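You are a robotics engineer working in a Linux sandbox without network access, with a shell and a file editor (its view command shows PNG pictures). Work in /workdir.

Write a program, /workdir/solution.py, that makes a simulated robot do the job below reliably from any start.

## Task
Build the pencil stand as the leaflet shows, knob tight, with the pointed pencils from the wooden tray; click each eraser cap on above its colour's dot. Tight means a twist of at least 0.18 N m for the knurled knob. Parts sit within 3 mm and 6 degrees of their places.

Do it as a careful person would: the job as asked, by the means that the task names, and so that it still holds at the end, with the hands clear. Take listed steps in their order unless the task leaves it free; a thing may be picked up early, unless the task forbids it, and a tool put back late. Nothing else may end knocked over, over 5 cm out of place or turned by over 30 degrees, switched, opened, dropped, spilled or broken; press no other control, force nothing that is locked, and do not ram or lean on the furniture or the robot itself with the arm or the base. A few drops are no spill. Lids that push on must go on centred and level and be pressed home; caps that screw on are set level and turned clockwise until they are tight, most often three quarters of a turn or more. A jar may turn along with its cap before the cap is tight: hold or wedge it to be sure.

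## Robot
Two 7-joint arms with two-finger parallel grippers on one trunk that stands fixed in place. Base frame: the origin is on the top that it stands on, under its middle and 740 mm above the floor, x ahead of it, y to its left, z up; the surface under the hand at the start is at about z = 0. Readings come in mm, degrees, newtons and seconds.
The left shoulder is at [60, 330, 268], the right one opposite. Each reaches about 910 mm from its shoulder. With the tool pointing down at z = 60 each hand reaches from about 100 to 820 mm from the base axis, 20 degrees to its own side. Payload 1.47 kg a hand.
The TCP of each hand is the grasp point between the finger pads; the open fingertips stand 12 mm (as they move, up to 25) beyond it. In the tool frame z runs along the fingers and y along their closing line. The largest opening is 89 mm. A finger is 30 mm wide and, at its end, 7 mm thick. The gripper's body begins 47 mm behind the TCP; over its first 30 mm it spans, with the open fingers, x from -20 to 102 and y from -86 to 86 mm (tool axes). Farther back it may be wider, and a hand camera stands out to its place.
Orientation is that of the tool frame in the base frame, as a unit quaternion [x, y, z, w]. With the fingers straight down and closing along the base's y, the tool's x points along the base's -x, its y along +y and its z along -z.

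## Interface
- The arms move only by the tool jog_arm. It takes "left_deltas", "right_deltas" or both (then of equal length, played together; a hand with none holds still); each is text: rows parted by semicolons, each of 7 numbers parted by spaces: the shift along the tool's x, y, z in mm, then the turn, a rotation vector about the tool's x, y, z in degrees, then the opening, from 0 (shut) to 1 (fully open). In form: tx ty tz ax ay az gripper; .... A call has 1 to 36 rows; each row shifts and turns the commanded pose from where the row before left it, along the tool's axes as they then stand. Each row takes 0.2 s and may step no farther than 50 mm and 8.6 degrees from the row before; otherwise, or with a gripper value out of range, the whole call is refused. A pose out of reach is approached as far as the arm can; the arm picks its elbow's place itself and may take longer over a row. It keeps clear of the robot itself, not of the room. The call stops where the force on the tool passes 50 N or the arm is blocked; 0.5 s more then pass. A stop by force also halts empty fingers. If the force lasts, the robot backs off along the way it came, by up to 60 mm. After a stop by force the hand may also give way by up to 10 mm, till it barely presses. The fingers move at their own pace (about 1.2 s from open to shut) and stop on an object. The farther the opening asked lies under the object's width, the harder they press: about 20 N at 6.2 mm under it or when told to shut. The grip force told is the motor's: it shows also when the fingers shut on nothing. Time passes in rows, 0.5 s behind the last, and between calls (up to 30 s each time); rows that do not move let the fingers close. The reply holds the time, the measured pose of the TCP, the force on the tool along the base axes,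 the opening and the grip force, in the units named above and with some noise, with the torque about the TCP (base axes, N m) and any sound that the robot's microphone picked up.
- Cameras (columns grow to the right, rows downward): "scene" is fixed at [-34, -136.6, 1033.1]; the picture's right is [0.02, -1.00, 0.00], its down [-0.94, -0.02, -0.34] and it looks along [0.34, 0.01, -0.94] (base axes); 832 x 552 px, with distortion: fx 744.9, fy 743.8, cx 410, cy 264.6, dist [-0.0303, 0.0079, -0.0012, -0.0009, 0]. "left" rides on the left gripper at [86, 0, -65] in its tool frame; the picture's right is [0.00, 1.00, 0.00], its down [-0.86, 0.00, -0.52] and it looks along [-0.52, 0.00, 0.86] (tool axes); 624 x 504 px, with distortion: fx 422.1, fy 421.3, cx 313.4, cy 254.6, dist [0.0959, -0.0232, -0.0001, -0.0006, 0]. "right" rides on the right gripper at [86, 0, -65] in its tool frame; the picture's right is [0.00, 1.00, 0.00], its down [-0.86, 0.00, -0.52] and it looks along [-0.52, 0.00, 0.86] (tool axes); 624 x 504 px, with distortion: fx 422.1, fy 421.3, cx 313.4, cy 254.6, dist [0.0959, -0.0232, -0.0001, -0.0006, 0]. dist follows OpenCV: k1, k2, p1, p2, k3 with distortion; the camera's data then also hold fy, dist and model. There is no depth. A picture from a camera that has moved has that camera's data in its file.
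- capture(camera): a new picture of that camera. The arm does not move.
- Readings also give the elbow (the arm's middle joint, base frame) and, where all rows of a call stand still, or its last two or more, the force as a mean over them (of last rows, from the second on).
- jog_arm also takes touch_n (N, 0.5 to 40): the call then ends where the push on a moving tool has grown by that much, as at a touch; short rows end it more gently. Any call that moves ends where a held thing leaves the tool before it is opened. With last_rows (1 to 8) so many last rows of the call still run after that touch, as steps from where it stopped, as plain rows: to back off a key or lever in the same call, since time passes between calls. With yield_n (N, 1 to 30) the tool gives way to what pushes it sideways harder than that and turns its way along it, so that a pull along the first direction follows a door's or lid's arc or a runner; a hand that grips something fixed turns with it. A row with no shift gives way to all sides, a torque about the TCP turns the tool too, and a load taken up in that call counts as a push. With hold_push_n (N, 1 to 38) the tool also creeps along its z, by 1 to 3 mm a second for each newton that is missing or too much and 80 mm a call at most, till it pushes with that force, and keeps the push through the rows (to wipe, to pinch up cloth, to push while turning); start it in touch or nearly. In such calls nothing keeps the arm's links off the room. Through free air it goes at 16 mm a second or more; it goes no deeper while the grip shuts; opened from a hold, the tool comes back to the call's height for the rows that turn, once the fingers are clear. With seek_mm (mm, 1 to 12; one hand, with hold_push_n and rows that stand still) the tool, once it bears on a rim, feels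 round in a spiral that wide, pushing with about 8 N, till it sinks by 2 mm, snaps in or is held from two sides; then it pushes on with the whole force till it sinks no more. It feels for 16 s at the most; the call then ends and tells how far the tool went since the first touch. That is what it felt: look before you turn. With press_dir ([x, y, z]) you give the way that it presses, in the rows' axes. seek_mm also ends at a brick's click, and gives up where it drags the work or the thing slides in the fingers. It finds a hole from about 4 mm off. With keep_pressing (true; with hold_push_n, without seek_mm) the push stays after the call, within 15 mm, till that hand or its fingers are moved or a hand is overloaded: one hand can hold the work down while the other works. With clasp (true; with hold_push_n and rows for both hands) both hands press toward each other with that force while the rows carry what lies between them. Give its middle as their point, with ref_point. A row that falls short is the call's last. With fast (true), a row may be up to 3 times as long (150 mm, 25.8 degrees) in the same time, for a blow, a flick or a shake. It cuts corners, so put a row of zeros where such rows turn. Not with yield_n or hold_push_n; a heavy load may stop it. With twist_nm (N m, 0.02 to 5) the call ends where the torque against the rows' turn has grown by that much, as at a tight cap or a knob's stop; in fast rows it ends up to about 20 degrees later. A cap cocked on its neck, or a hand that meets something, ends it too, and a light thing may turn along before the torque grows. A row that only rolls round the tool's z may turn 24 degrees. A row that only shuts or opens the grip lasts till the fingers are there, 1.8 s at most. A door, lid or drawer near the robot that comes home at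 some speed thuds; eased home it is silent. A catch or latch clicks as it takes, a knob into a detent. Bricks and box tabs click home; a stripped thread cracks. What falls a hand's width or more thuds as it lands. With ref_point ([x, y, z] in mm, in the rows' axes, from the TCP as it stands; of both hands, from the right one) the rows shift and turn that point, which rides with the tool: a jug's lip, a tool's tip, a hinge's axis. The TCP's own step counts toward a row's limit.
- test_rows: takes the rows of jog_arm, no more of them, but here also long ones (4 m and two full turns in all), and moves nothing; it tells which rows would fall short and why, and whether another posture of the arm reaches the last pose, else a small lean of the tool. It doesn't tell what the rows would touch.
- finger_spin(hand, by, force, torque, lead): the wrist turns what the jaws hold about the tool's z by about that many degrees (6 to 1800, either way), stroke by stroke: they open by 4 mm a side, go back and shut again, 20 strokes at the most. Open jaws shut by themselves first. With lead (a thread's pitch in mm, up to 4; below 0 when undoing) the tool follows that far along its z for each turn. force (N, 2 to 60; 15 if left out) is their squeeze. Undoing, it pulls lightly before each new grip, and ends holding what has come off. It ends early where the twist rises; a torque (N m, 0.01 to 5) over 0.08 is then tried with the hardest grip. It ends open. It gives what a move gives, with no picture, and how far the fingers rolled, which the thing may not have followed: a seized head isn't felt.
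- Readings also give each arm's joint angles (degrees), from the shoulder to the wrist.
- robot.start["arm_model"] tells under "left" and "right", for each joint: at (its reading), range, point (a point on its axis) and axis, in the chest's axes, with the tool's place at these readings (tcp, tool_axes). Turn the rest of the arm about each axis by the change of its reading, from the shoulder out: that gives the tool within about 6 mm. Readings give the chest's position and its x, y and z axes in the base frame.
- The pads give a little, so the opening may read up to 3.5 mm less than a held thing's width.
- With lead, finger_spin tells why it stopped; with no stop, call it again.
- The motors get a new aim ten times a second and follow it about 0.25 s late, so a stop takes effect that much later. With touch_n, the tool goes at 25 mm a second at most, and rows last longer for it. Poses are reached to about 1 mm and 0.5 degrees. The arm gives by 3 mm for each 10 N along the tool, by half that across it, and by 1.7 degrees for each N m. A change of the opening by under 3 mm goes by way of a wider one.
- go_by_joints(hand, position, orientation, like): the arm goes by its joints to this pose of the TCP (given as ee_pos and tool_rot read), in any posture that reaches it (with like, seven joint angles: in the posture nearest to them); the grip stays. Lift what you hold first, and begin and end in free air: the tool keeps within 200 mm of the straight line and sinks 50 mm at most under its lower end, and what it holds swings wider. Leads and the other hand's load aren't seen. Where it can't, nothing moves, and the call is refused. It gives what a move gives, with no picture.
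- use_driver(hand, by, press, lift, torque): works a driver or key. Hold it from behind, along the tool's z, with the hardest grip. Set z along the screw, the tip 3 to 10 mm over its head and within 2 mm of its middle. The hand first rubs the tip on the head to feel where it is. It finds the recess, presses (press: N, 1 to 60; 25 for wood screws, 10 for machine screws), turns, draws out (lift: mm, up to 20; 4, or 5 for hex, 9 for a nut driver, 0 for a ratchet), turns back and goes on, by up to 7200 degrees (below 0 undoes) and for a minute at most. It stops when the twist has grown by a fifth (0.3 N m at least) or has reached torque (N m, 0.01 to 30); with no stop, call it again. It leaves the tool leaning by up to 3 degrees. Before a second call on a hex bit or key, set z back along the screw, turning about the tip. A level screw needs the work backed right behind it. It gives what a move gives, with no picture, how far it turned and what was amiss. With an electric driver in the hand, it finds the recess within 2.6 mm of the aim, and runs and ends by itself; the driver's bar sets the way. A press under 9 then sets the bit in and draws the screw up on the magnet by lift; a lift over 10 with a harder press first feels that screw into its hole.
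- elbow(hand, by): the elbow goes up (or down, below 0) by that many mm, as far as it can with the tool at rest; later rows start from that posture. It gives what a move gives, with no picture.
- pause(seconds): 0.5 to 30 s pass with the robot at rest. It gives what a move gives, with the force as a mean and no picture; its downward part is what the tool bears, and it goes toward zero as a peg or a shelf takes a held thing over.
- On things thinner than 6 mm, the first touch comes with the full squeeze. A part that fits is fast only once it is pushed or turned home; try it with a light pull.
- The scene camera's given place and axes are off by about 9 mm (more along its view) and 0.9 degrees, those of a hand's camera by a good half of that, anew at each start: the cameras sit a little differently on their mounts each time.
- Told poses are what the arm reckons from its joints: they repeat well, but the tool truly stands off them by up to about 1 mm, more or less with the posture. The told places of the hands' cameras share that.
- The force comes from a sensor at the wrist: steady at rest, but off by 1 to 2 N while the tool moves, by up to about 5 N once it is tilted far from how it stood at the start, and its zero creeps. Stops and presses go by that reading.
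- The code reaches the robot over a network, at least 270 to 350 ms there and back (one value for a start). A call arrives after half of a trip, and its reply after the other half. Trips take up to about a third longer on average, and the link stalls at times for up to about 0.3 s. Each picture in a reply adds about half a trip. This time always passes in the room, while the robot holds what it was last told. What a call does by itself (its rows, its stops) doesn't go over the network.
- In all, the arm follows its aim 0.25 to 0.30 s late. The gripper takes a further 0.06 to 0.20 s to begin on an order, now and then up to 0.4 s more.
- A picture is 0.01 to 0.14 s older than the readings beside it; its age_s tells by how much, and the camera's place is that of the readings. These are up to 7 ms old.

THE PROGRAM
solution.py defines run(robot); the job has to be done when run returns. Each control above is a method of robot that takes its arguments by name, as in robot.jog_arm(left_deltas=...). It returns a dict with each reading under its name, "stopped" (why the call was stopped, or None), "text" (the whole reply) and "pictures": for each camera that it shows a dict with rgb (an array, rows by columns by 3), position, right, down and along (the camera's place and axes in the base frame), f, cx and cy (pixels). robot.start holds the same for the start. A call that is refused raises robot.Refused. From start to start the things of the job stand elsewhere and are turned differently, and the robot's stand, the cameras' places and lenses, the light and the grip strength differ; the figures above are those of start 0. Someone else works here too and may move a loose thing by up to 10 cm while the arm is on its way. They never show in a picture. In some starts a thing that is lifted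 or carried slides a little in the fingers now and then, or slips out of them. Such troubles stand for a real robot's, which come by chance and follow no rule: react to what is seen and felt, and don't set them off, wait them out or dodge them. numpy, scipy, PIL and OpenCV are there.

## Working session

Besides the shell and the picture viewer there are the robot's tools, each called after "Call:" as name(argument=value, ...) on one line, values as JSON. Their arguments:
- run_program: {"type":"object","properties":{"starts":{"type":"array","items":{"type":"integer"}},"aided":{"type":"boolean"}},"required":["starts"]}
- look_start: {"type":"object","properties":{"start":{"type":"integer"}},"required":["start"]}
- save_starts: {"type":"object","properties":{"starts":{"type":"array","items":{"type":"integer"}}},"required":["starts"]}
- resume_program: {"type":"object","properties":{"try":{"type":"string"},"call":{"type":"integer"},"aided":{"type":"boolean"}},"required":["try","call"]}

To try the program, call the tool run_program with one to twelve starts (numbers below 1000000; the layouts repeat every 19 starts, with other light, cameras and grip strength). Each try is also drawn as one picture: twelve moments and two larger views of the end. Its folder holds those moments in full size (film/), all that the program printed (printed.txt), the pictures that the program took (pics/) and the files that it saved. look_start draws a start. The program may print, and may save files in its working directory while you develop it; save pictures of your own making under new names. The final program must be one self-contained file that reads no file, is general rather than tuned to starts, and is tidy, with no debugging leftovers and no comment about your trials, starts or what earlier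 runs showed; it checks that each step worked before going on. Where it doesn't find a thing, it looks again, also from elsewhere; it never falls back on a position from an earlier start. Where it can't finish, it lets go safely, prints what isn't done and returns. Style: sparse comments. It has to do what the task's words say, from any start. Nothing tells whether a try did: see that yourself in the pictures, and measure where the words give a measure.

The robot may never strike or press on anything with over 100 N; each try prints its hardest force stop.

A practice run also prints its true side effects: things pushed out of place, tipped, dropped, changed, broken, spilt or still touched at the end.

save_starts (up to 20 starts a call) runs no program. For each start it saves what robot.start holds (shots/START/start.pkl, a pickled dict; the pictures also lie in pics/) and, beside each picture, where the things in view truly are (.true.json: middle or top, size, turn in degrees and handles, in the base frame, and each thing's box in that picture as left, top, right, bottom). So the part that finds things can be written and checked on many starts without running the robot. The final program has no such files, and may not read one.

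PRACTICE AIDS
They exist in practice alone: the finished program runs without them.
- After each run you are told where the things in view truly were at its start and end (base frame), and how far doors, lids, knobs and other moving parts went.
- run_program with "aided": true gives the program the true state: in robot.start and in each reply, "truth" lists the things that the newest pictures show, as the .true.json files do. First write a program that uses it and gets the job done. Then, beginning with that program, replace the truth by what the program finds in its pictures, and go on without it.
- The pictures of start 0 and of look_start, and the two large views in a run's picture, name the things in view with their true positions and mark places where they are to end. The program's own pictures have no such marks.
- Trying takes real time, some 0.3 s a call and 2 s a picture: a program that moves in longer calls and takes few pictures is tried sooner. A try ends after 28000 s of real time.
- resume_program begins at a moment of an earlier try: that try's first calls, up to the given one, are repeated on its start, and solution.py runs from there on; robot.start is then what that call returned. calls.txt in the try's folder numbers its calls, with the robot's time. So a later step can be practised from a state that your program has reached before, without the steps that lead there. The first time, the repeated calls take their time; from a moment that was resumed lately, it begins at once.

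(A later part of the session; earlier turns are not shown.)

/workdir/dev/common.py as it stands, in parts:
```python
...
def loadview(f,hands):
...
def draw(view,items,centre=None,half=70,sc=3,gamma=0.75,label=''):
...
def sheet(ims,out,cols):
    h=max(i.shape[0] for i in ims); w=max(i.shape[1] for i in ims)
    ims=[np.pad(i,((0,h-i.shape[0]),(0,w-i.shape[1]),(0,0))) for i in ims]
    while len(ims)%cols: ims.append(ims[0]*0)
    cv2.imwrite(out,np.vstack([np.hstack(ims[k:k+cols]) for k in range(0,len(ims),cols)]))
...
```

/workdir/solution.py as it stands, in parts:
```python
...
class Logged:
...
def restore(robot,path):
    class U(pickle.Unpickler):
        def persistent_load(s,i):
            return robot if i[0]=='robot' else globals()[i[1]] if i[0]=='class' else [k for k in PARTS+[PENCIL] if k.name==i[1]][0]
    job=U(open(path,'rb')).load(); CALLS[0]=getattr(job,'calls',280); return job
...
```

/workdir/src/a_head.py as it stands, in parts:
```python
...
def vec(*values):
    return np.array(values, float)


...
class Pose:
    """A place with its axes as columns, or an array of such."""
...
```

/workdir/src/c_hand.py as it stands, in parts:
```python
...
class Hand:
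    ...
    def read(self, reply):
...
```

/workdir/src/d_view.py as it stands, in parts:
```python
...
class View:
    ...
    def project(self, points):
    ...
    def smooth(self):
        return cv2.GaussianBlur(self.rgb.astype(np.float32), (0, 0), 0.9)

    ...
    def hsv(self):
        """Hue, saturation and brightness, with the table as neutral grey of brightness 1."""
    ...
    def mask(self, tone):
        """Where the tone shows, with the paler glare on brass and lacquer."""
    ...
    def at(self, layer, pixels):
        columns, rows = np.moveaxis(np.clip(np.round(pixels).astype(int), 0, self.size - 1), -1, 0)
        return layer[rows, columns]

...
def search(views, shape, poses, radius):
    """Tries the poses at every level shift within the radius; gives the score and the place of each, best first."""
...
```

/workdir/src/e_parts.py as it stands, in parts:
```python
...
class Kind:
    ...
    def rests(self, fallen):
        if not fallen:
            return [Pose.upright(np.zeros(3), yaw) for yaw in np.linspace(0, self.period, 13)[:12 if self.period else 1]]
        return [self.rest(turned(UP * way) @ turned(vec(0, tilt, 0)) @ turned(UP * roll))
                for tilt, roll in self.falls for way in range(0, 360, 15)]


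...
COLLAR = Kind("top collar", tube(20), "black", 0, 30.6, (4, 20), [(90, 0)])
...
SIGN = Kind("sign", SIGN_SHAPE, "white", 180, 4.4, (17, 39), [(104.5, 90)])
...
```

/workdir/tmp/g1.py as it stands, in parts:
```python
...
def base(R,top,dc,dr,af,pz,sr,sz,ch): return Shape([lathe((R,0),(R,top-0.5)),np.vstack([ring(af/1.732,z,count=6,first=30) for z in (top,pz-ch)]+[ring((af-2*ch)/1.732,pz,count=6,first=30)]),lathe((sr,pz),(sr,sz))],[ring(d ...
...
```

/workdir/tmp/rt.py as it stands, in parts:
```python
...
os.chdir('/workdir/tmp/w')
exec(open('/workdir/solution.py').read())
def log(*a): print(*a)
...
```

```bash
cd /workdir && cat src/j_job.py; cat dev/rec.py dev/full.py mk.sh build.sh st.sh
```

```text
# ---------------------------------------------------------------- the job

PECKS = np.vstack([np.zeros(3), ring(1.3, 0, count=6)[[0, 3, 1, 4, 2, 5]], ring(2.4, 0, count=9, first=20)])
GUIDE_TOP, PENCIL_FOOT, CAP_DEPTH = 80.0, 17.5, 11.6
TIGHT = 0.27


class Builder(Picker):
    """The leaflet's steps."""

    def __init__(self, robot):
        super().__init__(robot)
        self.holes = {}

    def mount(self, kind, seat, insert):
        """Takes the part to its seat and inserts it, till a picture shows it there."""
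        for _ in range(6):
            plan = None
            try:
                plan = self.take(kind, seat)
                hand = plan.hand
                with suppress(Blocked):
                    for _ in range(1 if kind is PENCIL else 2):
                        hand.go((plan.goal * hand.held.inverse()).raised(seat.rise))
                        view, hand.snapped = hand.look(), False
                        if not self.steady(view) or insert(plan, view):
                            break
                        hand.slide((plan.goal * hand.held.inverse()).raised(seat.rise))
                if hand.holding:
                    self.put_down(hand)
                    continue
            except Dropped:
                hand = next(hand for hand in self.hands if hand.holding)
                hand.holding = None
                note("DROPPED", hand.now.p, hand.part().p)
                hand.set_fingers(hand.grip_gap + 8)
                hand.slide(hand.aim.raised(30))
            last = kind.middle(hand.part())
            if plan and np.linalg.norm((last - plan.goal.p)[:2]) < 30 and self.confirm(hand, kind, plan.goal):
                return
            self.lose(kind, last)
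        raise Trouble(f"the {kind.name} doesn't go on")

    def lower(self, hand, goal, entry, home, force):
        """Lowers the held part till it snaps in or touches less than home above its goal; off a rim it tries beside."""
        tool = goal * hand.held.inverse()
        hand.slide(tool.raised(entry + 4))
        tool.p += at_height(goal.p - hand.part().p, 0)
        height = entry + 1
        for attempt, offset in enumerate(PECKS):
            aside = Pose(tool.p + offset, tool.axes)
            hand.slide(aside.raised(height + 3))
            untouched = hand.slide(aside.raised(-5), step=3 if height > 20 else 2, touch_n=force)
            height = hand.part().p[2] - goal.p[2]
            if home < height < entry - 20:
                hand.press(8, 6.0)
                height = hand.part().p[2] - goal.p[2]
            note("lowered", offset, hand.part().p - goal.p, untouched, hand.snapped)
            if hand.snapped or height < home + min(0.4 * attempt, 1.2):
                return hand.snapped or not untouched
            hand.slide(hand.aim.raised(3))
        return False

    def feed(self, hand, goal):
        """Feeds the held pencil through the guide disc; circling with its point in the hole centres it there."""
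        def sink(aside):
            untouched = hand.slide(Pose(tool.p + aside - 8 * UP, tool.axes), step=3, touch_n=2.5)
            note("sunk", aside, hand.part().p - goal.p, untouched)
            return np.nan if untouched else hand.part().p[2] - goal.p[2]

        tool, entry = goal * hand.held.inverse(), GUIDE_TOP - PENCIL_FOOT
        hand.slide(tool.raised(entry + 8))
        tool.p += at_height(goal.p - hand.part().p, 0)
        across = tool.axes[:, 1]
        for sway in np.outer((0, 6, -6, 12, -12), np.cross(UP, across)):
            hand.slide(Pose(tool.p + sway, tool.axes).raised(entry + 8))
            height = sink(sway)
            if not height > entry - 4:
                break
            hand.slide(hand.aim.raised(8))
        for aside in np.outer((0, 0, 1.6, -1.6, 0, 0.8, -0.8), across):
            if not 9 < height < entry - 12:
                break
            hand.slide(Pose(tool.p + aside, tool.axes).raised(height + 1.8))
            hand.circle(5)
            height = sink(aside)
        return height <= 9

    def find_top(self, view, foot):
        """The middle of the eraser's top, if the picture shows that of a pencil standing at foot."""
        for score, pose in search([view], ERASER, [Pose(foot + UP * PENCIL.height)], 8):
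            pose, support = fit([view], ERASER, pose, (1.5, 1.5, 0, 0, 0, 0), reaches=(3, 2))
            hue, saturation, _ = (np.median(view.at(layer, ERASER.cover(view, pose, 0.7))) for layer in view.hsv())
            note("top", score, support, pose.p - foot, hue, saturation); truth("", PENCIL, Pose((pose.p + foot) / 2 - 95 * UP))
            if score > 0.3 and support > 0.55 and 10 < hue < 25 and 0.25 < saturation < 0.85:
                return pose.p
        return None

    def shows_seated(self, view, kind, goal):
        if kind is PENCIL:
            return self.find_top(view, goal.p) is not None
        play = 2.5 if kind in CAPS else 0.7
        pose, support = fit([view], kind.shape, goal, (play, play, 2, 0, 0, 3 if kind.period else 0), reaches=(6, 3, 2))
        colour = colouring([view], kind, pose)
        note("check", kind.name, pose.p - goal.p, wrap(pose.yaw - goal.yaw), "support", support, "colour", colour); truth("placed", kind, goal)
        return support > 0.35 and colour > 0.25 and abs(pose.p[2] - goal.p[2]) < 3

    def confirm(self, hand, kind, goal):
        """Whether the part is seen in its place, from where the hand is or else from two other sides."""
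        views = [hand.look()]
        while not self.shows_seated(views[-1], kind, goal):
            if len(views) == 3:
                return False
            views.append(self.look_at(hand, goal(UP * kind.height), 190, 45, unlike=[view.tool for view in views]))
        return True

    def stack(self, kind, z):
        def insert(plan, _):
            if not self.lower(plan.hand, plan.goal, STUD_TOP - z, 7, 5):
                return False
            self.release(plan.hand, STUD_TOP + 15 - z)
            return True

        self.mount(kind, Seat(self, z * UP, np.arange(0, 360, kind.period or 15), STUD_TOP - z, ["post"]), insert)
        if kind.radius > 50:
            self.room.put("discs", self.base.p, 57, z + 14)
        self.room.put("post", self.base.p, 16, STUD_TOP)

    def screw_knob(self):
        def insert(plan, _):
            hand = plan.hand
            if not self.lower(hand, plan.goal, 10, 9.2, 5):
                return False
            hand.holding = None
            for _ in range(5):
                hand.read(self.robot.finger_spin(hand=hand.side, by=1440, force=15, torque=TIGHT, lead=1.25))
                hand.aim, hand.opening = hand.now, hand.gap
                if "twist" in hand.stopped:
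                    hand.slide(hand.aim.raised(45))
                    return True
            raise Trouble("the knob doesn't get tight")

        self.mount(KNOB, Seat(self, 114 * UP, np.arange(0, 360, 15), 10, ["post"], square=True), insert)
        self.room.put("post", self.base.p, 16, 130)
        self.room.put("pin", self.base.p, 4, 139)

    def push_sign(self):
        def insert(plan, _):
            if not self.lower(plan.hand, plan.goal, 9, 4, 6):
                return False
            plan.hand.press(8)
            self.release(plan.hand, 50)
            return True

        self.mount(SIGN, Seat(self, 130 * UP, (0, 180), 9, ["post", "pin"]), insert)
        self.room.put_box("pin", self.base.raised(85), vec(19, 3, 85))

    def measure_guide(self):
        hand, views = self.right, []
        for _ in range(2):
            views.append(self.look_at(hand, self.base.p + GUIDE_TOP * UP, 250, 25, unlike=[view.tool for view in views]))
        pose, support = fit(views, GUIDE.shape, self.base_for(hand).raised(68), (1, 1, 0.7, 0, 0, 3), reaches=(6, 3, 2))
        guide = self.base_for(hand).inverse() * pose
        note("guide", guide.p, guide.yaw, support)
        self.holes = {colour: at_height(guide(HOLE_CIRCLE * towards(angle)), PENCIL_FOOT) for colour, angle in self.bearings.items()}

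    def stand_pencil(self):
        def insert(plan, _):
            if not self.feed(plan.hand, plan.goal):
                return False
            self.release(plan.hand, 35)
            return True

        empty = [colour for colour in COLOURS if f"{colour} pencil" not in self.room.cylinders]
        colour = max(empty, key=lambda colour: np.linalg.norm(self.base(self.holes[colour]) - self.right.chain.shoulder))
        self.mount(PENCIL, Seat(self, self.holes[colour], np.arange(0, 360, 15), GUIDE_TOP - PENCIL_FOOT), insert)
        self.room.put(f"{colour} pencil", self.base(self.holes[colour]), 8, PENCIL_FOOT + PENCIL.height + 2)

    def click_cap(self, kind):
        def insert(plan, view):
            hand = plan.hand
            foot, hover = self.base_for(hand)(self.holes[kind.tone]), hand.aim
            top = self.find_top(view, foot)
            for shift in (vec(0, 0, 15), vec(0, 0, -12)):
                if top is None:
                    hand.slide(Pose(hover.p + shift, hover.axes))
                    top = self.find_top(hand.look(), foot)
            if top is not None:
                plan.goal = Pose(top - CAP_DEPTH * UP, plan.goal.axes)
            if not self.lower(hand, plan.goal, CAP_DEPTH, 4, 6):
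                return False
            if not hand.snapped:
                hand.press(11)
            self.release(hand, 45)
            return True

        place, spins = self.holes[kind.tone] + UP * (PENCIL.height - CAP_DEPTH), np.arange(0, 360, 15)
        self.mount(kind, Seat(self, place, spins, CAP_DEPTH, [f"{kind.tone} pencil"], 12.0 * (spins % 180 != 0)), insert)
        self.room.put(f"{kind.tone} pencil", self.base(place), 11, place[2] + kind.height + 2)

    def steps(self):
        """Each step's name, with the function and the arguments that do it."""
        stacked = (SOCKET, BASE_TOP), (SPACER, 42.0), (GUIDE, 68.0), (COLLAR, 94.0)
        return [("finding the kit", self.explore),
                *[(kind.name, self.stack, kind, z) for kind, z in stacked],
                ("knob", self.screw_knob), ("sign", self.push_sign), ("finding the holes", self.measure_guide),
                *[(f"pencil {number}", self.stand_pencil) for number in range(1, 7)],
                *[(kind.name, self.click_cap, kind) for kind in CAPS]]

    def withdraw(self):
        """Sets down what is still held and takes the hands away."""
        for hand in self.hands:
            with suppress(Trouble):
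                if hand.holding:
                    self.put_down(hand)
            with suppress(Trouble):
                if hand.holding:
                    hand.slide(hand.aim.raised(-hand.now.p[2]), step=4, touch_n=3)
                    self.release(hand, HOVER)
            hand.holding = None
        for hand in self.hands:
            with suppress(Trouble):
                self.park(hand)


def run(robot):
    job = Builder(robot)
    steps = job.steps()
    for done, (_, step, *arguments) in enumerate(steps):
        try:
            step(*arguments)
        except (Trouble, robot.Refused) as trouble:
            print(f"Stopped: {trouble}. Not done: {', '.join(name for name, *_ in steps[done:])}.")
            break
    else:
        print("The pencil stand is built.")
    job.withdraw()

import pickle, traceback, time, os
COUNT=[0]; TAG=['']; LOG=open('log.txt','w'); CALLS=[0]; LAST={}
np.set_printoptions(precision=2,suppress=True,linewidth=200,legacy='1.25')
def log(*a): print(*a,file=LOG,flush=True)
def _caller():
    return [f.name for f in traceback.extract_stack()[:-2] if f.filename.endswith('solution.py') and f.name not in ('run','_look','call','jog','reach','_run') and f.name[0]!='<']
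def _look(h):
    h.rest()
    r=h.robot.capture(camera=h.side)
    COUNT[0]+=1
    tag=TAG[0] or (_caller() or ['x'])[-1]
    held=getattr(h,'held',None)
    pickle.dump(dict(pic=r['pictures'][h.side],side=h.side,tcp=h.now.p,tool=h.now.axes,gap=h.gap,q=h.q,mount=h.mount,truth=r.get('truth'),call=CALLS[0],new=1,held=held and (held.p,held.axes)),open('v_%03d_%s.pkl'%(COUNT[0],tag),'wb'))
    log('   view',COUNT[0],tag,'call',CALLS[0]); LAST['truth']=r.get('truth')
    v=View(r['pictures'][h.side],h); v.number=COUNT[0]
    return v
Hand.look=_look
class Done(BaseException): pass
class Logged:
    def __init__(s,r,replay=None,upto=10**9):
        s._r=r; s.tape=None; s.upto=upto; s.out=open('rec.pkl','wb')
        s.Refused=r.Refused if r else type('Refused',(Exception,),{})
        if replay: s.tape=open(replay+'/rec.pkl','rb'); s.start=pickle.load(s.tape)
        else: s.start=r.start
        pickle.dump(s.start,s.out)
    def __getattr__(s,name):
        def call(**k):
            side=k.get('hand') or k.get('camera') or ('left' if 'left_deltas' in k else 'right' if 'right_deltas' in k else LAST.get('side','left')); LAST['side']=side
            short={a:(np.round(v,1).tolist() if isinstance(v,list) else v if not a.endswith('deltas') else '%dx[%s]'%(v.count(';')+1,' '.join('%g'%round(float(x),2) for x in v.split(';')[0].split()))) for a,v in k.items() if a not in('hand','orientation')}
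            if s.tape and CALLS[0]<s.upto:
                try: n,r=pickle.load(s.tape)
                except EOFError: raise Done()
                if n!=name: log('REPLAY MISMATCH',CALLS[0],n,name); print('REPLAY MISMATCH',CALLS[0],n,name); raise Done()
            elif s._r is None: raise Done()
            else:
                try: r=getattr(s._r,name)(**k)
                except s.Refused as e: r=str(e)
            pickle.dump((name,r),s.out); s.out.flush()
            if isinstance(r,str): log('REFUSED',name,side,short,r); raise s.Refused(r)
            CALLS[0]+=1
            if name not in ('capture','test_rows') and not (name=='pause' and 'rest' in _caller()):
                extra=(r.get('stopped') or '').replace('the force on the tool changed by as much as was asked','TOUCH').split('; the commanded pose')[0]
                for l in r['text'].split('\n'):
                    if not l.startswith(('time_s','left_','right_','chest','stopped')) and 'joints allow' not in l: extra+=' | '+l
                log(CALLS[0],'%.0fs'%r['time_s'],'/'.join(_caller()[-2:]),side[0],*([short['position'],np.round(short.get('like',[])).astype(int).tolist()] if name=='go_by_joints' else [(name if name!='jog_arm' else '')+str(short).replace("'",'').replace('left_deltas: ','').replace('right_deltas: ','')]),'->',np.round(r[side+'_ee_pos'],1).tolist(),'F',r[side+'_wrist_force'],'Tz',r[side+'_wrist_torque'][2],'gap',r[side+'_finger_gap'],extra)
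            return r
        return call
def note(*a): log('  #',*[round(float(v),2) if isinstance(v,(float,np.floating)) else v for v in a])
class _P(pickle.Pickler):
    def persistent_id(s,o):
        if isinstance(o,Logged): return ('robot',)
        if isinstance(o,Kind): return ('kind',o.name)
        if isinstance(o,type) and globals().get(o.__name__) is o: return ('class',o.__name__)
def checkpoint(job,name):
    job.calls=CALLS[0]
    with open('cp_%s.pkl'%name,'wb') as f: _P(f).dump(job)
    log('CHECKPOINT',name,CALLS[0])
def restore(robot,path):
    class U(pickle.Unpickler):
        def persistent_load(s,i):
            return robot if i[0]=='robot' else globals()[i[1]] if i[0]=='class' else [k for k in PARTS+[PENCIL] if k.name==i[1]][0]
    job=U(open(path,'rb')).load(); CALLS[0]=getattr(job,'calls',280); return job
def truth(tag,kind,pose,hand=None):
    word={'knob':'knob','sign':'sign','pencil':'pointed'}.get(kind.name,'cap' if kind in CAPS else kind.name)
    c=[t for t in LAST.get('truth') or [] if word in t['name']]
    if c:
        m=kind.middle(pose); t=min(c,key=lambda t:np.linalg.norm(t['centre']-m)); d=t['centre']-m
        log('   TRUE',tag,kind.name,t['centre'],'yaw',t['yaw'],'tilt',t['tilt'],'err',np.round(d,1),*(['tool',np.round(d@hand.now.axes,1),'SLIP' if np.linalg.norm(d)>2 else ''] if hand else []))

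def run(robot):
    robot=Logged(robot); t0=time.time()
    try:
        job=restore(robot,RESUME) if RESUME else Builder(robot)
        for n,(name,step,*args) in enumerate(job.steps()):
            if n<getattr(job,'done',0): continue
            log('STEP',n,name,'real %.0f cpu %.0f'%(time.time()-t0,time.process_time()))
            step(*args); job.done=n+1; checkpoint(job,str(n+1))
            if n+1==STOP: break
        job.withdraw()
        log('FINISHED real %.0f cpu %.0f'%(time.time()-t0,time.process_time()))
    except Exception:
        traceback.print_exc(file=LOG); print("FAILED", traceback.format_exc().splitlines()[-1])
#!/bin/bash
# mk.sh [checkpoint] [stop]
cd /workdir; printf "\nRESUME='%s'; STOP=%s\n" "$1" "${2:-99}" > tmp/opt.py; ./build.sh dev/rec.py tmp/opt.py dev/full.py
#!/bin/bash
cd /workdir; cat src/[a-z]_*.py "$@" > solution.py; python3 -m py_compile solution.py
#!/bin/bash
# st.sh run step [all] : one step's log
awk -v s="$2" '/^STEP/{p=($2==s)} p' /workdir/runs/$1/log.txt | if [ -z "$3" ]; then grep -v "^[0-9].*-> .*gap [0-9.]* *$" | sed -E 's/^([0-9]+ [0-9]+s [a-z_\/]+ [lr]) .*-> /\1 -> /'; else cat; fi | grep -v "CHECKP\|view [0-9]" | sed -E 's/ +/ /g; s/\[ /[/g; s/array//g' | cut -c1-${W:-170}
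```

```bash
cd /workdir && ls runs | tail -14; grep -n "force\|blocked" runs/021_start35/log.txt | grep -v "hold_push\|finger_spin" | cut -c1-260 | head -20; python3 sm.py '021*' | cut -c1-400
```

```text
020_start5
020_start7
020_start8
021_start19
021_start21
021_start22
021_start23
021_start26
021_start28
021_start29
021_start31
021_start33
021_start35
021_start37
421:371 714s go/swing l [733.3, 78.7, 111.0] [18, 52, 0, 61, 8, 59, 135] -> [727.6, 78.6, 134.0] F [-2.1, 0.0, -0.3] Tz 0.07 gap 88.3 stopped (left hand): the force on the tool passed its limit at 50 N (the readings are from after the stop) | stops so far: 1, 
422:372 715s go/swing l [733.3, 78.7, 111.0] [18, 52, 0, 61, 8, 59, 135] -> [730.8, 75.6, 130.0] F [-3.3, 0.2, 1.5] Tz 0.19 gap 88.8 stopped (left hand): the force on the tool passed its limit at 50 N (the readings are from after the stop) | stops so far: 2, t
423:373 717s go/swing l [749.5, 105.3, 100.3] [11, 59, 0, 52, 27, 66, 91] -> [729.4, 79.9, 125.6] F [-1.6, -0.5, -0.1] Tz 0.05 gap 88.8 stopped (left hand): the force on the tool passed its limit at 60 N (the readings are from after the stop) | stops so far: 3
424:374 718s go/swing l [749.5, 105.3, 100.3] [11, 59, 0, 52, 27, 66, 91] -> [729.1, 83.4, 125.1] F [-1.9, -1.1, 0.3] Tz 0.08 gap 88.8 stopped (left hand): the force on the tool passed its limit at 62 N (the readings are from after the stop) | stops so far: 4,
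021_start19 ['1466'] [3: inspectx3 grippedx2] [6: SLIP] [8: SLIP SLIP surveyx1 sunkx4] [9: SLIP sunkx4] [13: sunkx4] [15: inspectx2] [16: DROPPED inspectx2 grippedx2 surveyx3 topx2 loweredx15] => FINISHED real 1255 cpu 89
021_start21 ['1070'] [8: SLIP] [9: SLIP] [13: sunkx3] [17: relay] => <run_path>.Trouble: no hand can take the blue cap
021_start22 ['1868'] [3: SLIP PUT_DOWN inspectx2 grippedx2] [5: thud DROPPED inspectx2 grippedx2 checkx4 surveyx1] [8: SLIP] [10: SLIP sunkx3] [14: topx2] [18: PUT_DOWN PUT_DOWN PUT_DOWN PUT_DOWN PUT_DOWN PUT_DOWN inspectx9 grippedx7 topx36 loweredx12] => <run_path>.Trouble: the purple cap doesn't go on
021_start23 ['1283'] [8: SLIP surveyx1] [10: SLIP sunkx5] [11: sunkx3] => FINISHED real 1217 cpu 84
021_start26 ['1370'] [1: DROPPED inspectx2 grippedx2 surveyx1] [4: REFUSED meet short] [8: SLIP PUT_DOWN grippedx2 sunkx7] [9: SLIP SLIP sunkx4] [10: sunkx3] [17: SLIP checkx2] [19: checkx2] => FINISHED real 1247 cpu 89
021_start28 ['1194'] [9: SLIP topx2] [10: SLIP] [11: SLIP] [17: topx2] => FINISHED real 1067 cpu 85
021_start29 ['839'] [1: loweredx2] [6: inspectx3 surveyx39] => <run_path>.Trouble: the sign wasn't found
021_start31 ['1341'] [3: loweredx6] [6: thud DROPPED inspectx2 grippedx2 surveyx1 loweredx3] [10: SLIP] [13: PUT_DOWN grippedx2 sunkx7] [14: checkx2] [15: SLIP PUT_DOWN inspectx2 grippedx2] [17: SLIP PUT_DOWN inspectx2 grippedx2] => FINISHED real 1155 cpu 86
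021_start33 ['1208'] [8: SLIP] [9: SLIP sunkx3] [10: SLIP] [12: REFUSED SLIP] [13: SLIP] [17: SLIP SLIP] [18: inspectx2] => FINISHED real 1064 cpu 67
021_start35 ['1392'] [4: inspectx6 surveyx140] => <run_path>.Trouble: the top collar wasn't found
021_start37 ['1234'] [6: loweredx3] [9: sunkx3] [10: sunkx3] [15: checkx2] => FINISHED real 1059 cpu 93
```

```bash
cd /workdir && ./st.sh 021_start29 6 | head -50; cat tmp/sv2.py; grep -n "view" runs/021_start29/log.txt | awk 'NR>28 && NR<50'
```

```text
STEP 6 sign real 574 cpu 44
 # sight sign 1 0.31 (([560.01, 328.07, 0. ]), 0.0)
 # spot sign 4 0.06 (([540.2 , 340.06, 19.4 ]), 0.0)
 # spot sign 6 0.58 (([559.45, 327.33, 19.4 ]), 0.0)
 # sight sign 1 0.35 (([560.13, 328. , 0. ]), 0.0)
 # spot sign 1 0.08 (([547.45, 307.65, 19.4 ]), 0.0)
 # spot sign 5 0.27 (([536.85, 509.08, 19.4 ]), 0.0)
 # spot sign 7 0.51 (([283.37, 343.42, 19.4 ]), 0.0)
 # spot sign 5 0.28 (([545.44, 77.83, 19.4 ]), 0.0)
 # spot sign 12 0.51 (([283.37, 343.42, 19.4 ]), 0.0)
 # sight sign 1 0.31 (([273.28, 334.3 , 0. ]), 0.0)
 # spot sign 5 0.29 (([273.42, 335.38, 19.4 ]), 0.0)
 # spot sign 5 0.25 (([279.47, 351.63, 6.99]), 104.5)
 # spot sign 4 0.25 (([289.25, 345.67, 19.4 ]), 0.0)
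 # spot sign 6 0.25 (([280.93, 349.69, 6.99]), 104.5)
 # spot sign 13 0.24 (([289.08, 346.14, 19.4 ]), 0.0)
 # spot sign 12 0.33 (([548.1 , -320.89, 19.4 ]), 0.0)
 # spot sign 9 0.3 (([559.6 , 89.59, 19.4 ]), 0.0)
 # spot sign 1 0.08 (([74.5 , -267.18, 19.4 ]), 0.0)
 # spot sign 2 0.27 (([544.2 , -318.16, 19.4 ]), 0.0)
 # spot sign 6 0.27 (([557.72, -216.12, 19.4 ]), 0.0)
 # spot sign 40 0.29 (([547.25, -321.26, 19.4 ]), 0.0)
 # spot sign 1 0.14 (([77.95, -379.3 , 19.4 ]), 0.0)
 # spot sign 5 0.24 (([546.42, -319.17, 19.4 ]), 0.0)
 # spot sign 8 0.28 (([550.48, 502.28, 19.4 ]), 0.0)
 # spot sign 4 0.26 (([288.6 , 345.78, 19.4 ]), 0.0)
 # spot sign 1 0.2 (([97.09, -366.98, 19.4 ]), 0.0)
 # spot sign 7 0.28 (([537.72, -103.84, 19.4 ]), 0.0)
 # spot sign 4 0.09 (([258.55, -264.38, 19.4 ]), 0.0)
 # spot sign 2 0.24 (([279.67, 348.62, 6.99]), 104.5)
 # spot sign 5 0.19 (([551.97, 502.34, 19.4 ]), 0.0)
 # spot sign 1 0.01 (([-10.2 , -303.53, 19.4 ]), 0.0)
 # spot sign 0 0.0 None
 # spot sign 60 0.28 (([537.72, -103.84, 19.4 ]), 0.0)
 # spot sign 1 0.23 (([557.48, -306.03, 6.99]), 104.5)
 # spot sign 2 0.23 (([552.25, -323.38, 19.4 ]), 0.0)
 # spot sign 2 0.14 (([560.27, -113.76, 19.4 ]), 0.0)
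 # spot sign 7 0.32 (([287.88, 345.93, 19.4 ]), 0.0)
 # spot sign 5 0.25 (([560.35, 87.43, 19.4 ]), 0.0)
 # spot sign 4 0.24 (([281.95, 347.81, 6.99]), 104.5)
 # spot sign 6 0.22 (([283.59, 399.94, 19.4 ]), 0.0)
 # spot sign 2 0.11 (([-7.42, -330.94, 19.4 ]), 0.0)
 # spot sign 3 0.07 (([408.36, -431.38, 19.4 ]), 0.0)
 # spot sign 17 0.26 (([545. , 77.76, 19.4 ]), 0.0)
 # spot sign 2 0.11 (([266.5 , -74.78, 6.99]), 104.5)
 # spot sign 0 0.0 None
 # spot sign 2 0.21 (([553.84, -322.95, 19.4 ]), 0.0)
 # spot sign 3 0.24 (([278.28, 350.03, 6.99]), 104.5)
 # spot sign 7 0.28 (([288.89, 346.03, 19.4 ]), 0.0)
 # spot sign 2 0.17 (([262.94, -56.95, 33.5 ]), 0.0)
exec(open('/workdir/dev/common.py').read())
d=sys.argv[1]; p=vec(*map(float,sys.argv[2].split(','))); ims=[]
for n in sys.argv[3].split(','):
    v=loadview(glob.glob(f'runs/{d}/v_{int(n):03d}_*')[0],{})
    ims.append(draw(v,[],p,int(sys.argv[4]) if len(sys.argv)>4 else 50,2,0.75,f'{n} shows {v.shows(p)}'))
sheet(ims,'tmp/a.png',7)
160:   view 29 approach call 132
168:   view 30 take call 138
173:   view 31 mount call 142
182:   view 32 confirm call 149
193:   view 33 look_at call 157
200:   view 34 approach call 161
209:   view 35 take call 167
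214:   view 36 mount call 171
223:   view 37 confirm call 178
230:   view 38 look_at call 182
237:   view 39 approach call 186
246:   view 40 take call 192
251:   view 41 mount call 196
262:   view 42 confirm call 205
270:   view 43 look_at call 210
274:   view 44 survey call 213
277:   view 45 look_at call 216
281:   view 46 survey call 219
284:   view 47 survey call 222
287:   view 48 survey call 225
291:   view 49 look_at call 228
```

```bash
cd /workdir && cat dev/common.py; python3 - <<'E'
exec(open('/workdir/dev/common.py').read())
ims=[]
for n in (43,45):
    v=loadview(glob.glob(f'runs/021_start29/v_{n:03d}_*')[0],{})
    m=v.mask('white'); 
    ims+= [v.rgb, np.dstack([m*255]*3).astype(np.uint8)]
    p=vec(560,328,25); px=v.project(p); print(px,[v.at(l,px) for l in v.hsv()], v.at(v.smooth(),px))
    print(search([v],SIGN.shape,[Pose(vec(560,328,0))*r for r in SIGN.rests(False)],14)[0][0])
cv2.imwrite('tmp/a.png',np.vstack([np.hstack(ims[:2]),np.hstack(ims[2:])])[...,::-1])
E
```

```text
import sys, pickle, glob, json, os, time
exec(''.join(open(f).read() for f in sorted(glob.glob('/workdir/src/[a-z]_*.py'))))
np.set_printoptions(precision=2,suppress=True,linewidth=200)
class FakeHand:
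    def __init__(s,side): s.side=side; s.mount=np.zeros(7); s.load=None
def loadview(f,hands):
    d=pickle.load(open(f,'rb'))
    h=hands.setdefault(d['side'],FakeHand(d['side']))
    h.tcp,h.tool,h.gap=d['tcp'],d['tool'],d['gap']
    if 'new' not in d:
        p=d['pic']; h.tcp=np.array(p['position'])-np.array([p['right'],p['down'],p['along']]).T@CAMERA_AXES.T@CAMERA_PLACE
    if 'mount' in d and not getattr(h,'fixed',0): h.mount=np.r_[d['mount'],0][:7]
    h.now=Pose(h.tcp,h.tool); v=View(d['pic'],h); v.d=d; v.name=f
    return v
def draw(view,items,centre=None,half=70,sc=3,gamma=0.75,label=''):
    im=(255*(view.rgb[:,:,::-1]/255.)**gamma).astype(np.uint8)
    if centre is None: o=np.zeros(2); im=cv2.resize(im,None,fx=sc,fy=sc,interpolation=cv2.INTER_CUBIC)
    else:
        o=np.round(view.project(centre))-half
        im=cv2.getRectSubPix(im,(2*half+1,2*half+1),tuple(map(float,o+half))); im=cv2.resize(im,None,fx=sc,fy=sc,interpolation=cv2.INTER_CUBIC)
    for sh,pose in items:
        m=sh.marks(view,pose)
        for u in view.project(pose(sh.points(m))):
            cv2.circle(im,tuple(int(v) for v in np.round(((u-o+.5)*sc-.5)*16)),16 if sc>1.5 else 8,(255,255,0),-1,cv2.LINE_AA,4)
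    cv2.putText(im,label,(3,12),0,0.4,(0,255,255),1)
    return im
def sheet(ims,out,cols):
    h=max(i.shape[0] for i in ims); w=max(i.shape[1] for i in ims)
    ims=[np.pad(i,((0,h-i.shape[0]),(0,w-i.shape[1]),(0,0))) for i in ims]
    while len(ims)%cols: ims.append(ims[0]*0)
    cv2.imwrite(out,np.vstack([np.hstack(ims[k:k+cols]) for k in range(0,len(ims),cols)]))
def note(*a): print('  #',*[round(float(v),2) if isinstance(v,(float,np.floating)) else v for v in a])
[308.57 271.01] [np.float32(48.855125), np.float32(0.1620867), np.float32(0.2799872)] [25.34 23.5  18.9 ]
0.7536903248082172
[311.55 270.52] [np.float32(46.19267), np.float32(0.15798514), np.float32(0.26590434)] [25.09 23.15 18.84]
0.583493903515904
```

View /workdir/tmp/a.png

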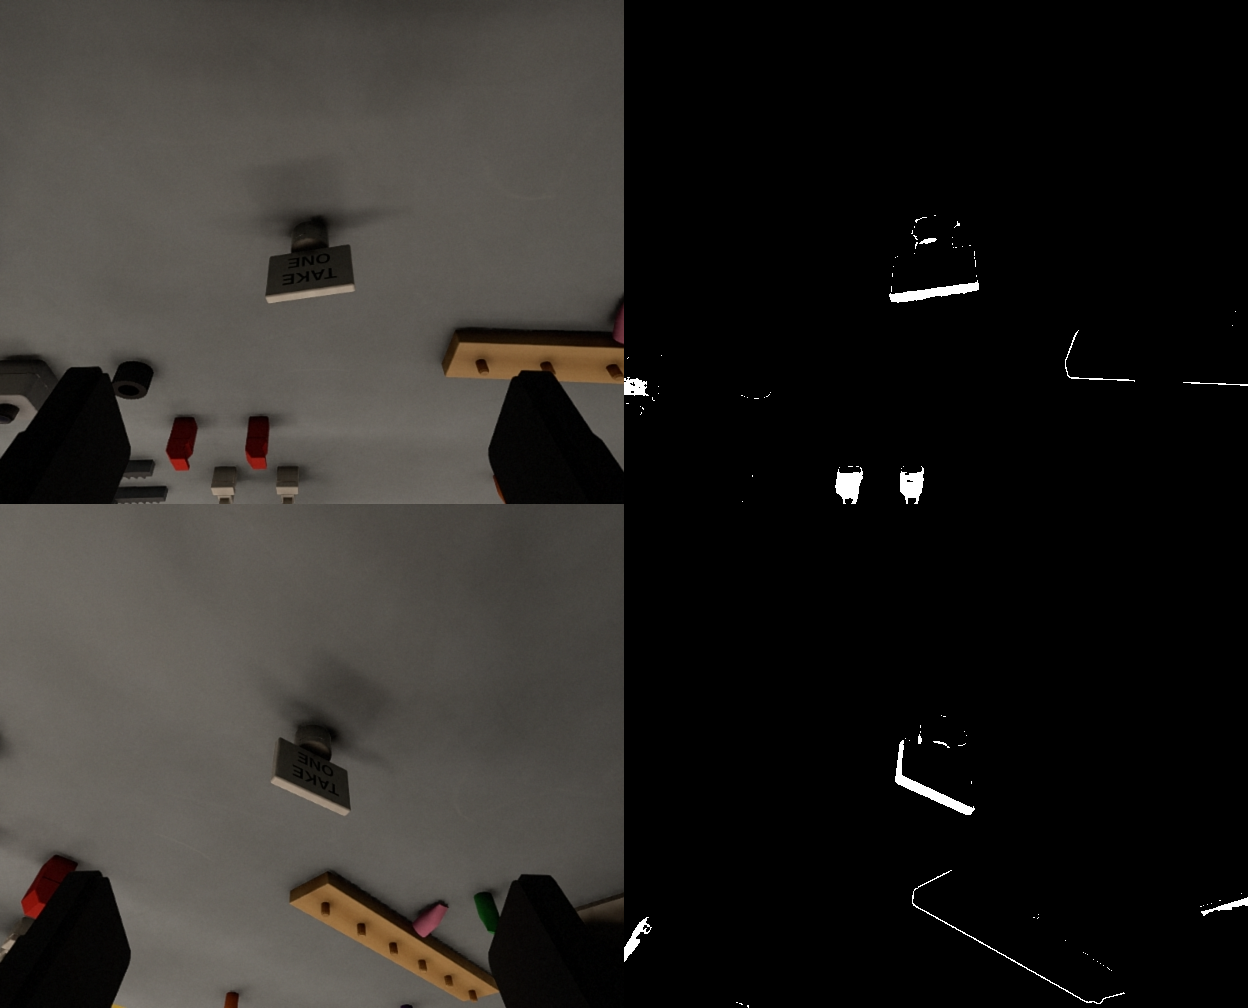

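```bash
cd /workdir && sed -n 412,432p runs/021_start35/log.txt | cut -c1-230; grep -n "inspect\|sight" runs/021_start35/log.txt | tail -12 | cut -c1-200; ls runs/021_start35; python3 - <<'E'
import sys; sys.argv=['x']
exec(open('/workdir/solution.py').read().replace("open('log.txt','w')","open('/dev/null','w')"))
job=restore(Logged.__new__(Logged),'runs/021_start35/cp_4.pkl')
print(job.base.p, job.base.yaw)
for k,(p,h) in job.room.boxes.items(): print(k,p.p,p.yaw,h)
for k,p in job.places.items(): print(k.name,p.p)
E
```

```text
   view 86 survey call 363
  # spot top collar 2 0.09 (array([ 730.08, -441.71,   15.3 ]), 89.99999999999999)
364 698s go/swing r [285.9, -709.9, 377.2] [-57, -2, -1, 94, -2, 93, 76] -> [286.2, -710.7, 376.7] F [0.1, -0.1, 1.0] Tz 0.0 gap 88.8 
365 701s go/swing r [-9.6, -724.2, 400.0] [-100, -14, 0, 103, 0, 91, 0] -> [-9.8, -724.6, 400.3] F [0.1, 0.0, 1.0] Tz 0.01 gap 88.8 
366 704s go/swing l [314.6, 550.3, 393.6] [-39, -46, -1, 136, 0, 66, 0] -> [314.4, 550.3, 393.5] F [-0.3, -0.5, 0.2] Tz -0.01 gap 88.8 
367 707s go/swing l [345.2, 237.0, 345.0] [18, -79, 0, 169, 0, 42, 0] -> [344.6, 237.0, 344.7] F [-1.1, -1.2, 1.4] Tz 0.15 gap 88.8 
   view 87 survey call 369
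  # spot top collar 5 0.55 (array([749.51,  50.64,  15.3 ]), 89.99999999999999)
370 712s go/swing l [547.6, 157.5, 390.0] [18, -13, 0, 115, 4, 50, 67] -> [547.6, 157.8, 389.7] F [-0.9, -0.6, 1.0] Tz 0.05 gap 88.8 
371 714s go/swing l [733.3, 78.7, 111.0] [18, 52, 0, 61, 8, 59, 135] -> [727.6, 78.6, 134.0] F [-2.1, 0.0, -0.3] Tz 0.07 gap 88.3 stopped (left hand): the force on the tool passed its limit at 50 N (the readings are from after the
372 715s go/swing l [733.3, 78.7, 111.0] [18, 52, 0, 61, 8, 59, 135] -> [730.8, 75.6, 130.0] F [-3.3, 0.2, 1.5] Tz 0.19 gap 88.8 stopped (left hand): the force on the tool passed its limit at 50 N (the readings are from after the 
373 717s go/swing l [749.5, 105.3, 100.3] [11, 59, 0, 52, 27, 66, 91] -> [729.4, 79.9, 125.6] F [-1.6, -0.5, -0.1] Tz 0.05 gap 88.8 stopped (left hand): the force on the tool passed its limit at 60 N (the readings are from after t
374 718s go/swing l [749.5, 105.3, 100.3] [11, 59, 0, 52, 27, 66, 91] -> [729.1, 83.4, 125.1] F [-1.9, -1.1, 0.3] Tz 0.08 gap 88.8 stopped (left hand): the force on the tool passed its limit at 62 N (the readings are from after th
375 721s go/swing l [660.6, 101.9, 132.6] [20, 25, 0, 109, 11, 22, 161] -> [661.1, 101.3, 132.9] F [-0.9, -0.7, 0.9] Tz 0.05 gap 88.8  | stops so far: 4, the hardest at 62 N
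   view 88 look_at call 377
  # sight top collar 1 0.32 (array([740.85,  55.64,  15.3 ]), 89.99999999999999)
  # spot top collar 1 0.31 (array([753.41,  47.71,  10.  ]), 0.0)
378 727s go/swing l [516.4, 181.4, 345.0] [23, 1, 0, 97, -10, 83, 96] -> [516.4, 181.1, 345.1] F [-0.2, -0.2, -0.1] Tz -0.02 gap 88.8  | stops so far: 4, the hardest at 62 N
   view 89 survey call 380
  # spot top collar 5 0.38 (array([ 389.15, -196.45,   29.4 ]), 89.99999999999999)
381 731s go/swing l [516.4, 181.4, 345.0] [20, 8, 0, 86, -5, 94, 152] -> [516.8, 181.5, 345.1] F [-0.2, 0.1, -0.2] Tz -0.01 gap 88.8  | stops so far: 4, the hardest at 62 N
109:  # sight brass spacer 1 0.7 (array([414.72, -52.72,   0.  ]), 0.0)
116:  # sight brass spacer 2 0.79 (array([414.8 , -52.96,   0.  ]), 0.0)
143:118 242s inspect/set_fingers r {2x[0 0 0 0 0 0 1]} -> [320.3, -194.3, 177.7] F [0.1, 0.2, 0.0] Tz 0.0 gap 88.8 
146:  # sight guide disc 1 0.86 (array([178.11, 138.1 ,   0.  ]), 0.0)
185:  # sight top collar 1 0.55 (array([659.18,  57.99,   0.  ]), 0.0)
192:  # sight top collar 2 0.61 (array([659.68,  58.81,   0.  ]), 0.0)
201:159 320s inspect/set_fingers l {2x[0 0 0 0 0 0 1]} -> [659.6, 58.5, 86.5] F [-0.1, 0.2, -0.1] Tz -0.02 gap 88.8 
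204:  # sight top collar 1 0.0 (array([672.45,  60.99,   0.  ]), 0.0)
357:  # sight top collar 1 0.0 (array([ 299.63, -150.84,   29.4 ]), 89.99999999999999)
427:  # sight top collar 1 0.32 (array([740.85,  55.64,  15.3 ]), 89.99999999999999)
506:  # sight top collar 1 0.38 (array([754.46,  47.82,   0.  ]), 0.0)
653:  # sight top collar 1 0.14 (array([ 332.19, -136.94,   29.4 ]), 89.99999999999999)
calls.txt
cp_1.pkl
cp_2.pkl
cp_3.pkl
cp_4.pkl
film
film.png
log.txt
pics
printed.txt
rec.pkl
solution.py
v_001_survey.pkl
v_002_survey.pkl
v_003_survey.pkl
v_004_survey.pkl
v_005_survey.pkl
v_006_survey.pkl
v_007_look_at.pkl
v_008_look_at.pkl
v_009_look_at.pkl
v_010_look_at.pkl
v_011_look_at.pkl
v_012_look_at.pkl
v_013_look_at.pkl
v_014_look_at.pkl
v_015_look_at.pkl
v_016_look_at.pkl
v_017_look_at.pkl
v_018_look_at.pkl
v_019_approach.pkl
v_020_take.pkl
v_021_mount.pkl
v_022_confirm.pkl
v_023_look_at.pkl
v_024_approach.pkl
v_025_take.pkl
v_026_mount.pkl
v_027_confirm.pkl
v_028_look_at.pkl
v_029_approach.pkl
v_030_take.pkl
v_031_mount.pkl
v_032_confirm.pkl
v_033_look_at.pkl
v_034_approach.pkl
v_035_look_at.pkl
v_036_survey.pkl
v_037_survey.pkl
v_038_survey.pkl
v_039_survey.pkl
v_040_survey.pkl
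v_041_survey.pkl
v_042_survey.pkl
v_043_survey.pkl
v_044_survey.pkl
v_045_survey.pkl
v_046_survey.pkl
v_047_survey.pkl
v_048_survey.pkl
v_049_survey.pkl
v_050_survey.pkl
v_051_survey.pkl
v_052_survey.pkl
v_053_survey.pkl
v_054_survey.pkl
v_055_survey.pkl
v_056_survey.pkl
v_057_survey.pkl
v_058_survey.pkl
v_059_survey.pkl
v_060_survey.pkl
v_061_survey.pkl
v_062_survey.pkl
v_063_survey.pkl
v_064_survey.pkl
v_065_survey.pkl
v_066_survey.pkl
v_067_survey.pkl
v_068_survey.pkl
v_069_survey.pkl
v_070_survey.pkl
v_071_survey.pkl
v_072_look_at.pkl
v_073_survey.pkl
v_074_survey.pkl
v_075_survey.pkl
v_076_survey.pkl
v_077_survey.pkl
v_078_survey.pkl
v_079_survey.pkl
v_080_survey.pkl
v_081_survey.pkl
v_082_survey.pkl
v_083_survey.pkl
v_084_survey.pkl
v_085_survey.pkl
v_086_survey.pkl
v_087_survey.pkl
v_088_look_at.pkl
v_089_survey.pkl
v_090_survey.pkl
v_091_survey.pkl
v_092_survey.pkl
v_093_survey.pkl
v_094_survey.pkl
v_095_survey.pkl
v_096_survey.pkl
v_097_survey.pkl
v_098_survey.pkl
v_099_survey.pkl
v_100_survey.pkl
v_101_survey.pkl
v_102_survey.pkl
v_103_survey.pkl
v_104_survey.pkl
v_105_survey.pkl
v_106_survey.pkl
v_107_survey.pkl
v_108_look_at.pkl
v_109_survey.pkl
v_110_survey.pkl
v_111_survey.pkl
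v_112_survey.pkl
v_113_survey.pkl
v_114_survey.pkl
v_115_survey.pkl
v_116_survey.pkl
v_117_survey.pkl
v_118_survey.pkl
v_119_survey.pkl
v_120_survey.pkl
v_121_survey.pkl
v_122_survey.pkl
v_123_survey.pkl
v_124_survey.pkl
v_125_survey.pkl
v_126_survey.pkl
v_127_survey.pkl
v_128_survey.pkl
v_129_survey.pkl
v_130_survey.pkl
v_131_survey.pkl
v_132_survey.pkl
v_133_survey.pkl
v_134_survey.pkl
v_135_survey.pkl
v_136_survey.pkl
v_137_survey.pkl
v_138_survey.pkl
v_139_survey.pkl
v_140_survey.pkl
v_141_survey.pkl
v_142_survey.pkl
v_143_look_at.pkl
v_144_survey.pkl
v_145_survey.pkl
v_146_survey.pkl
v_147_survey.pkl
v_148_survey.pkl
v_149_survey.pkl
v_150_survey.pkl
v_151_survey.pkl
v_152_survey.pkl
v_153_survey.pkl
v_154_survey.pkl
v_155_survey.pkl
v_156_survey.pkl
v_157_survey.pkl
v_158_survey.pkl
v_159_survey.pkl
v_160_survey.pkl
v_161_survey.pkl
v_162_survey.pkl
v_163_survey.pkl
v_164_survey.pkl
v_165_survey.pkl
v_166_survey.pkl
v_167_survey.pkl
v_168_survey.pkl
v_169_survey.pkl
v_170_survey.pkl
v_171_survey.pkl
v_172_survey.pkl
v_173_survey.pkl
v_174_survey.pkl
v_175_survey.pkl
v_176_survey.pkl
v_177_survey.pkl
v_178_survey.pkl
v_179_survey.pkl
[ 319.93 -195.15    0.  ] 90.2395506101542
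scene camera [  19.7  -39.5 1093.3] 0.0 [20. 20. 20.]
unseen [400.   0.   0.] 0.0 [ 600. 2000.   42.]
leaflet [ 720.41 -213.49   80.14] 6.000000000000001 [156.  213.5  92. ]
bench 1 [450.   764.85   0.  ] 0.0 [300. 400. 130.]
easel 1 [760.   824.85   0.  ] 0.0 [220. 400. 270.]
bench -1 [  450.   -1275.15     0.  ] 0.0 [300. 400. 130.]
easel -1 [  760.   -1335.15     0.  ] 0.0 [220. 400. 270.]
board [475.08  26.35   5.  ] 90.23232597537391 [112.  18.   5.]
tray [ 300.37 -472.45   17.5 ] 9.046818341843505 [ 75.  139.5  17.5]
pencils [ 300.37 -472.45   35.  ] 9.046818341843505 [ 97. 117.   4.]
sign [337.37 129.26  19.4 ] 75.0 [18.8  9.  19.4]
top collar [659.68  61.39   0.  ]
knob [459.43 205.32   0.  ]
sign [337.37 129.26   0.  ]
red cap [551.46  29.17   0.  ]
orange cap [399.45  79.16   0.  ]
green cap [ 513.24 -297.34    0.  ]
blue cap [ 160.45 -179.74    0.  ]
purple cap [543.65 175.46   0.  ]
pink cap [ 445.75 -253.93    0.  ]
```

```bash
cd /workdir && python3 - <<'E'
exec(open('/workdir/dev/common.py').read())
ims=[]
for n in (36,87,88,108):
    v=loadview(glob.glob(f'runs/021_start35/v_{n:03d}_*')[0],{})
    ims.append(draw(v,[(COLLAR.shape,Pose(vec(755,47,0)))] if n==36 else [],None,sc=1,label=str(n)))
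    if n==88: print([(t['name'],t['centre'],t['size']) for t in v.d['truth']])
sheet(ims,'tmp/a.png',2)
E
```

```text
[('socket disc', [320.0, -195.0, 28.0], [111.0, 112.0, 28.0]), ('brass spacer', [321.0, -195.0, 55.0], [31.0, 29.0, 26.0]), ('guide disc', [320.0, -195.0, 81.0], [111.0, 112.0, 26.0]), ('top collar', [755.0, 47.0, 10.0], [31.0, 29.0, 20.0]), ('pointed pencil', [282.0, -362.0, 35.0], [7.0, 8.0, 190.0]), ('pointed pencil', [289.0, -394.0, 35.0], [7.0, 8.0, 190.0]), ('pointed pencil', [299.0, -457.0, 35.0], [7.0, 8.0, 190.0]), ('pointed pencil', [303.0, -489.0, 35.0], [7.0, 8.0, 190.0]), ('pointed pencil', [315.0, -551.0, 34.0], [7.0, 8.0, 190.0]), ('pointed pencil', [316.0, -584.0, 35.0], [7.0, 8.0, 190.0]), ('knurled knob', [461.0, 203.0, 13.0], [32.0, 31.0, 25.0]), ('small sign', [339.0, 128.0, 20.0], [38.0, 18.0, 39.0]), ('eraser cap', [551.0, 29.0, 13.0], [13.0, 13.0, 26.0]), ('eraser cap', [399.0, 79.0, 13.0], [13.0, 13.0, 26.0]), ('eraser cap', [513.0, -298.0, 13.0], [13.0, 13.0, 26.0]), ('eraser cap', [161.0, -179.0, 13.0], [13.0, 13.0, 26.0])]
```

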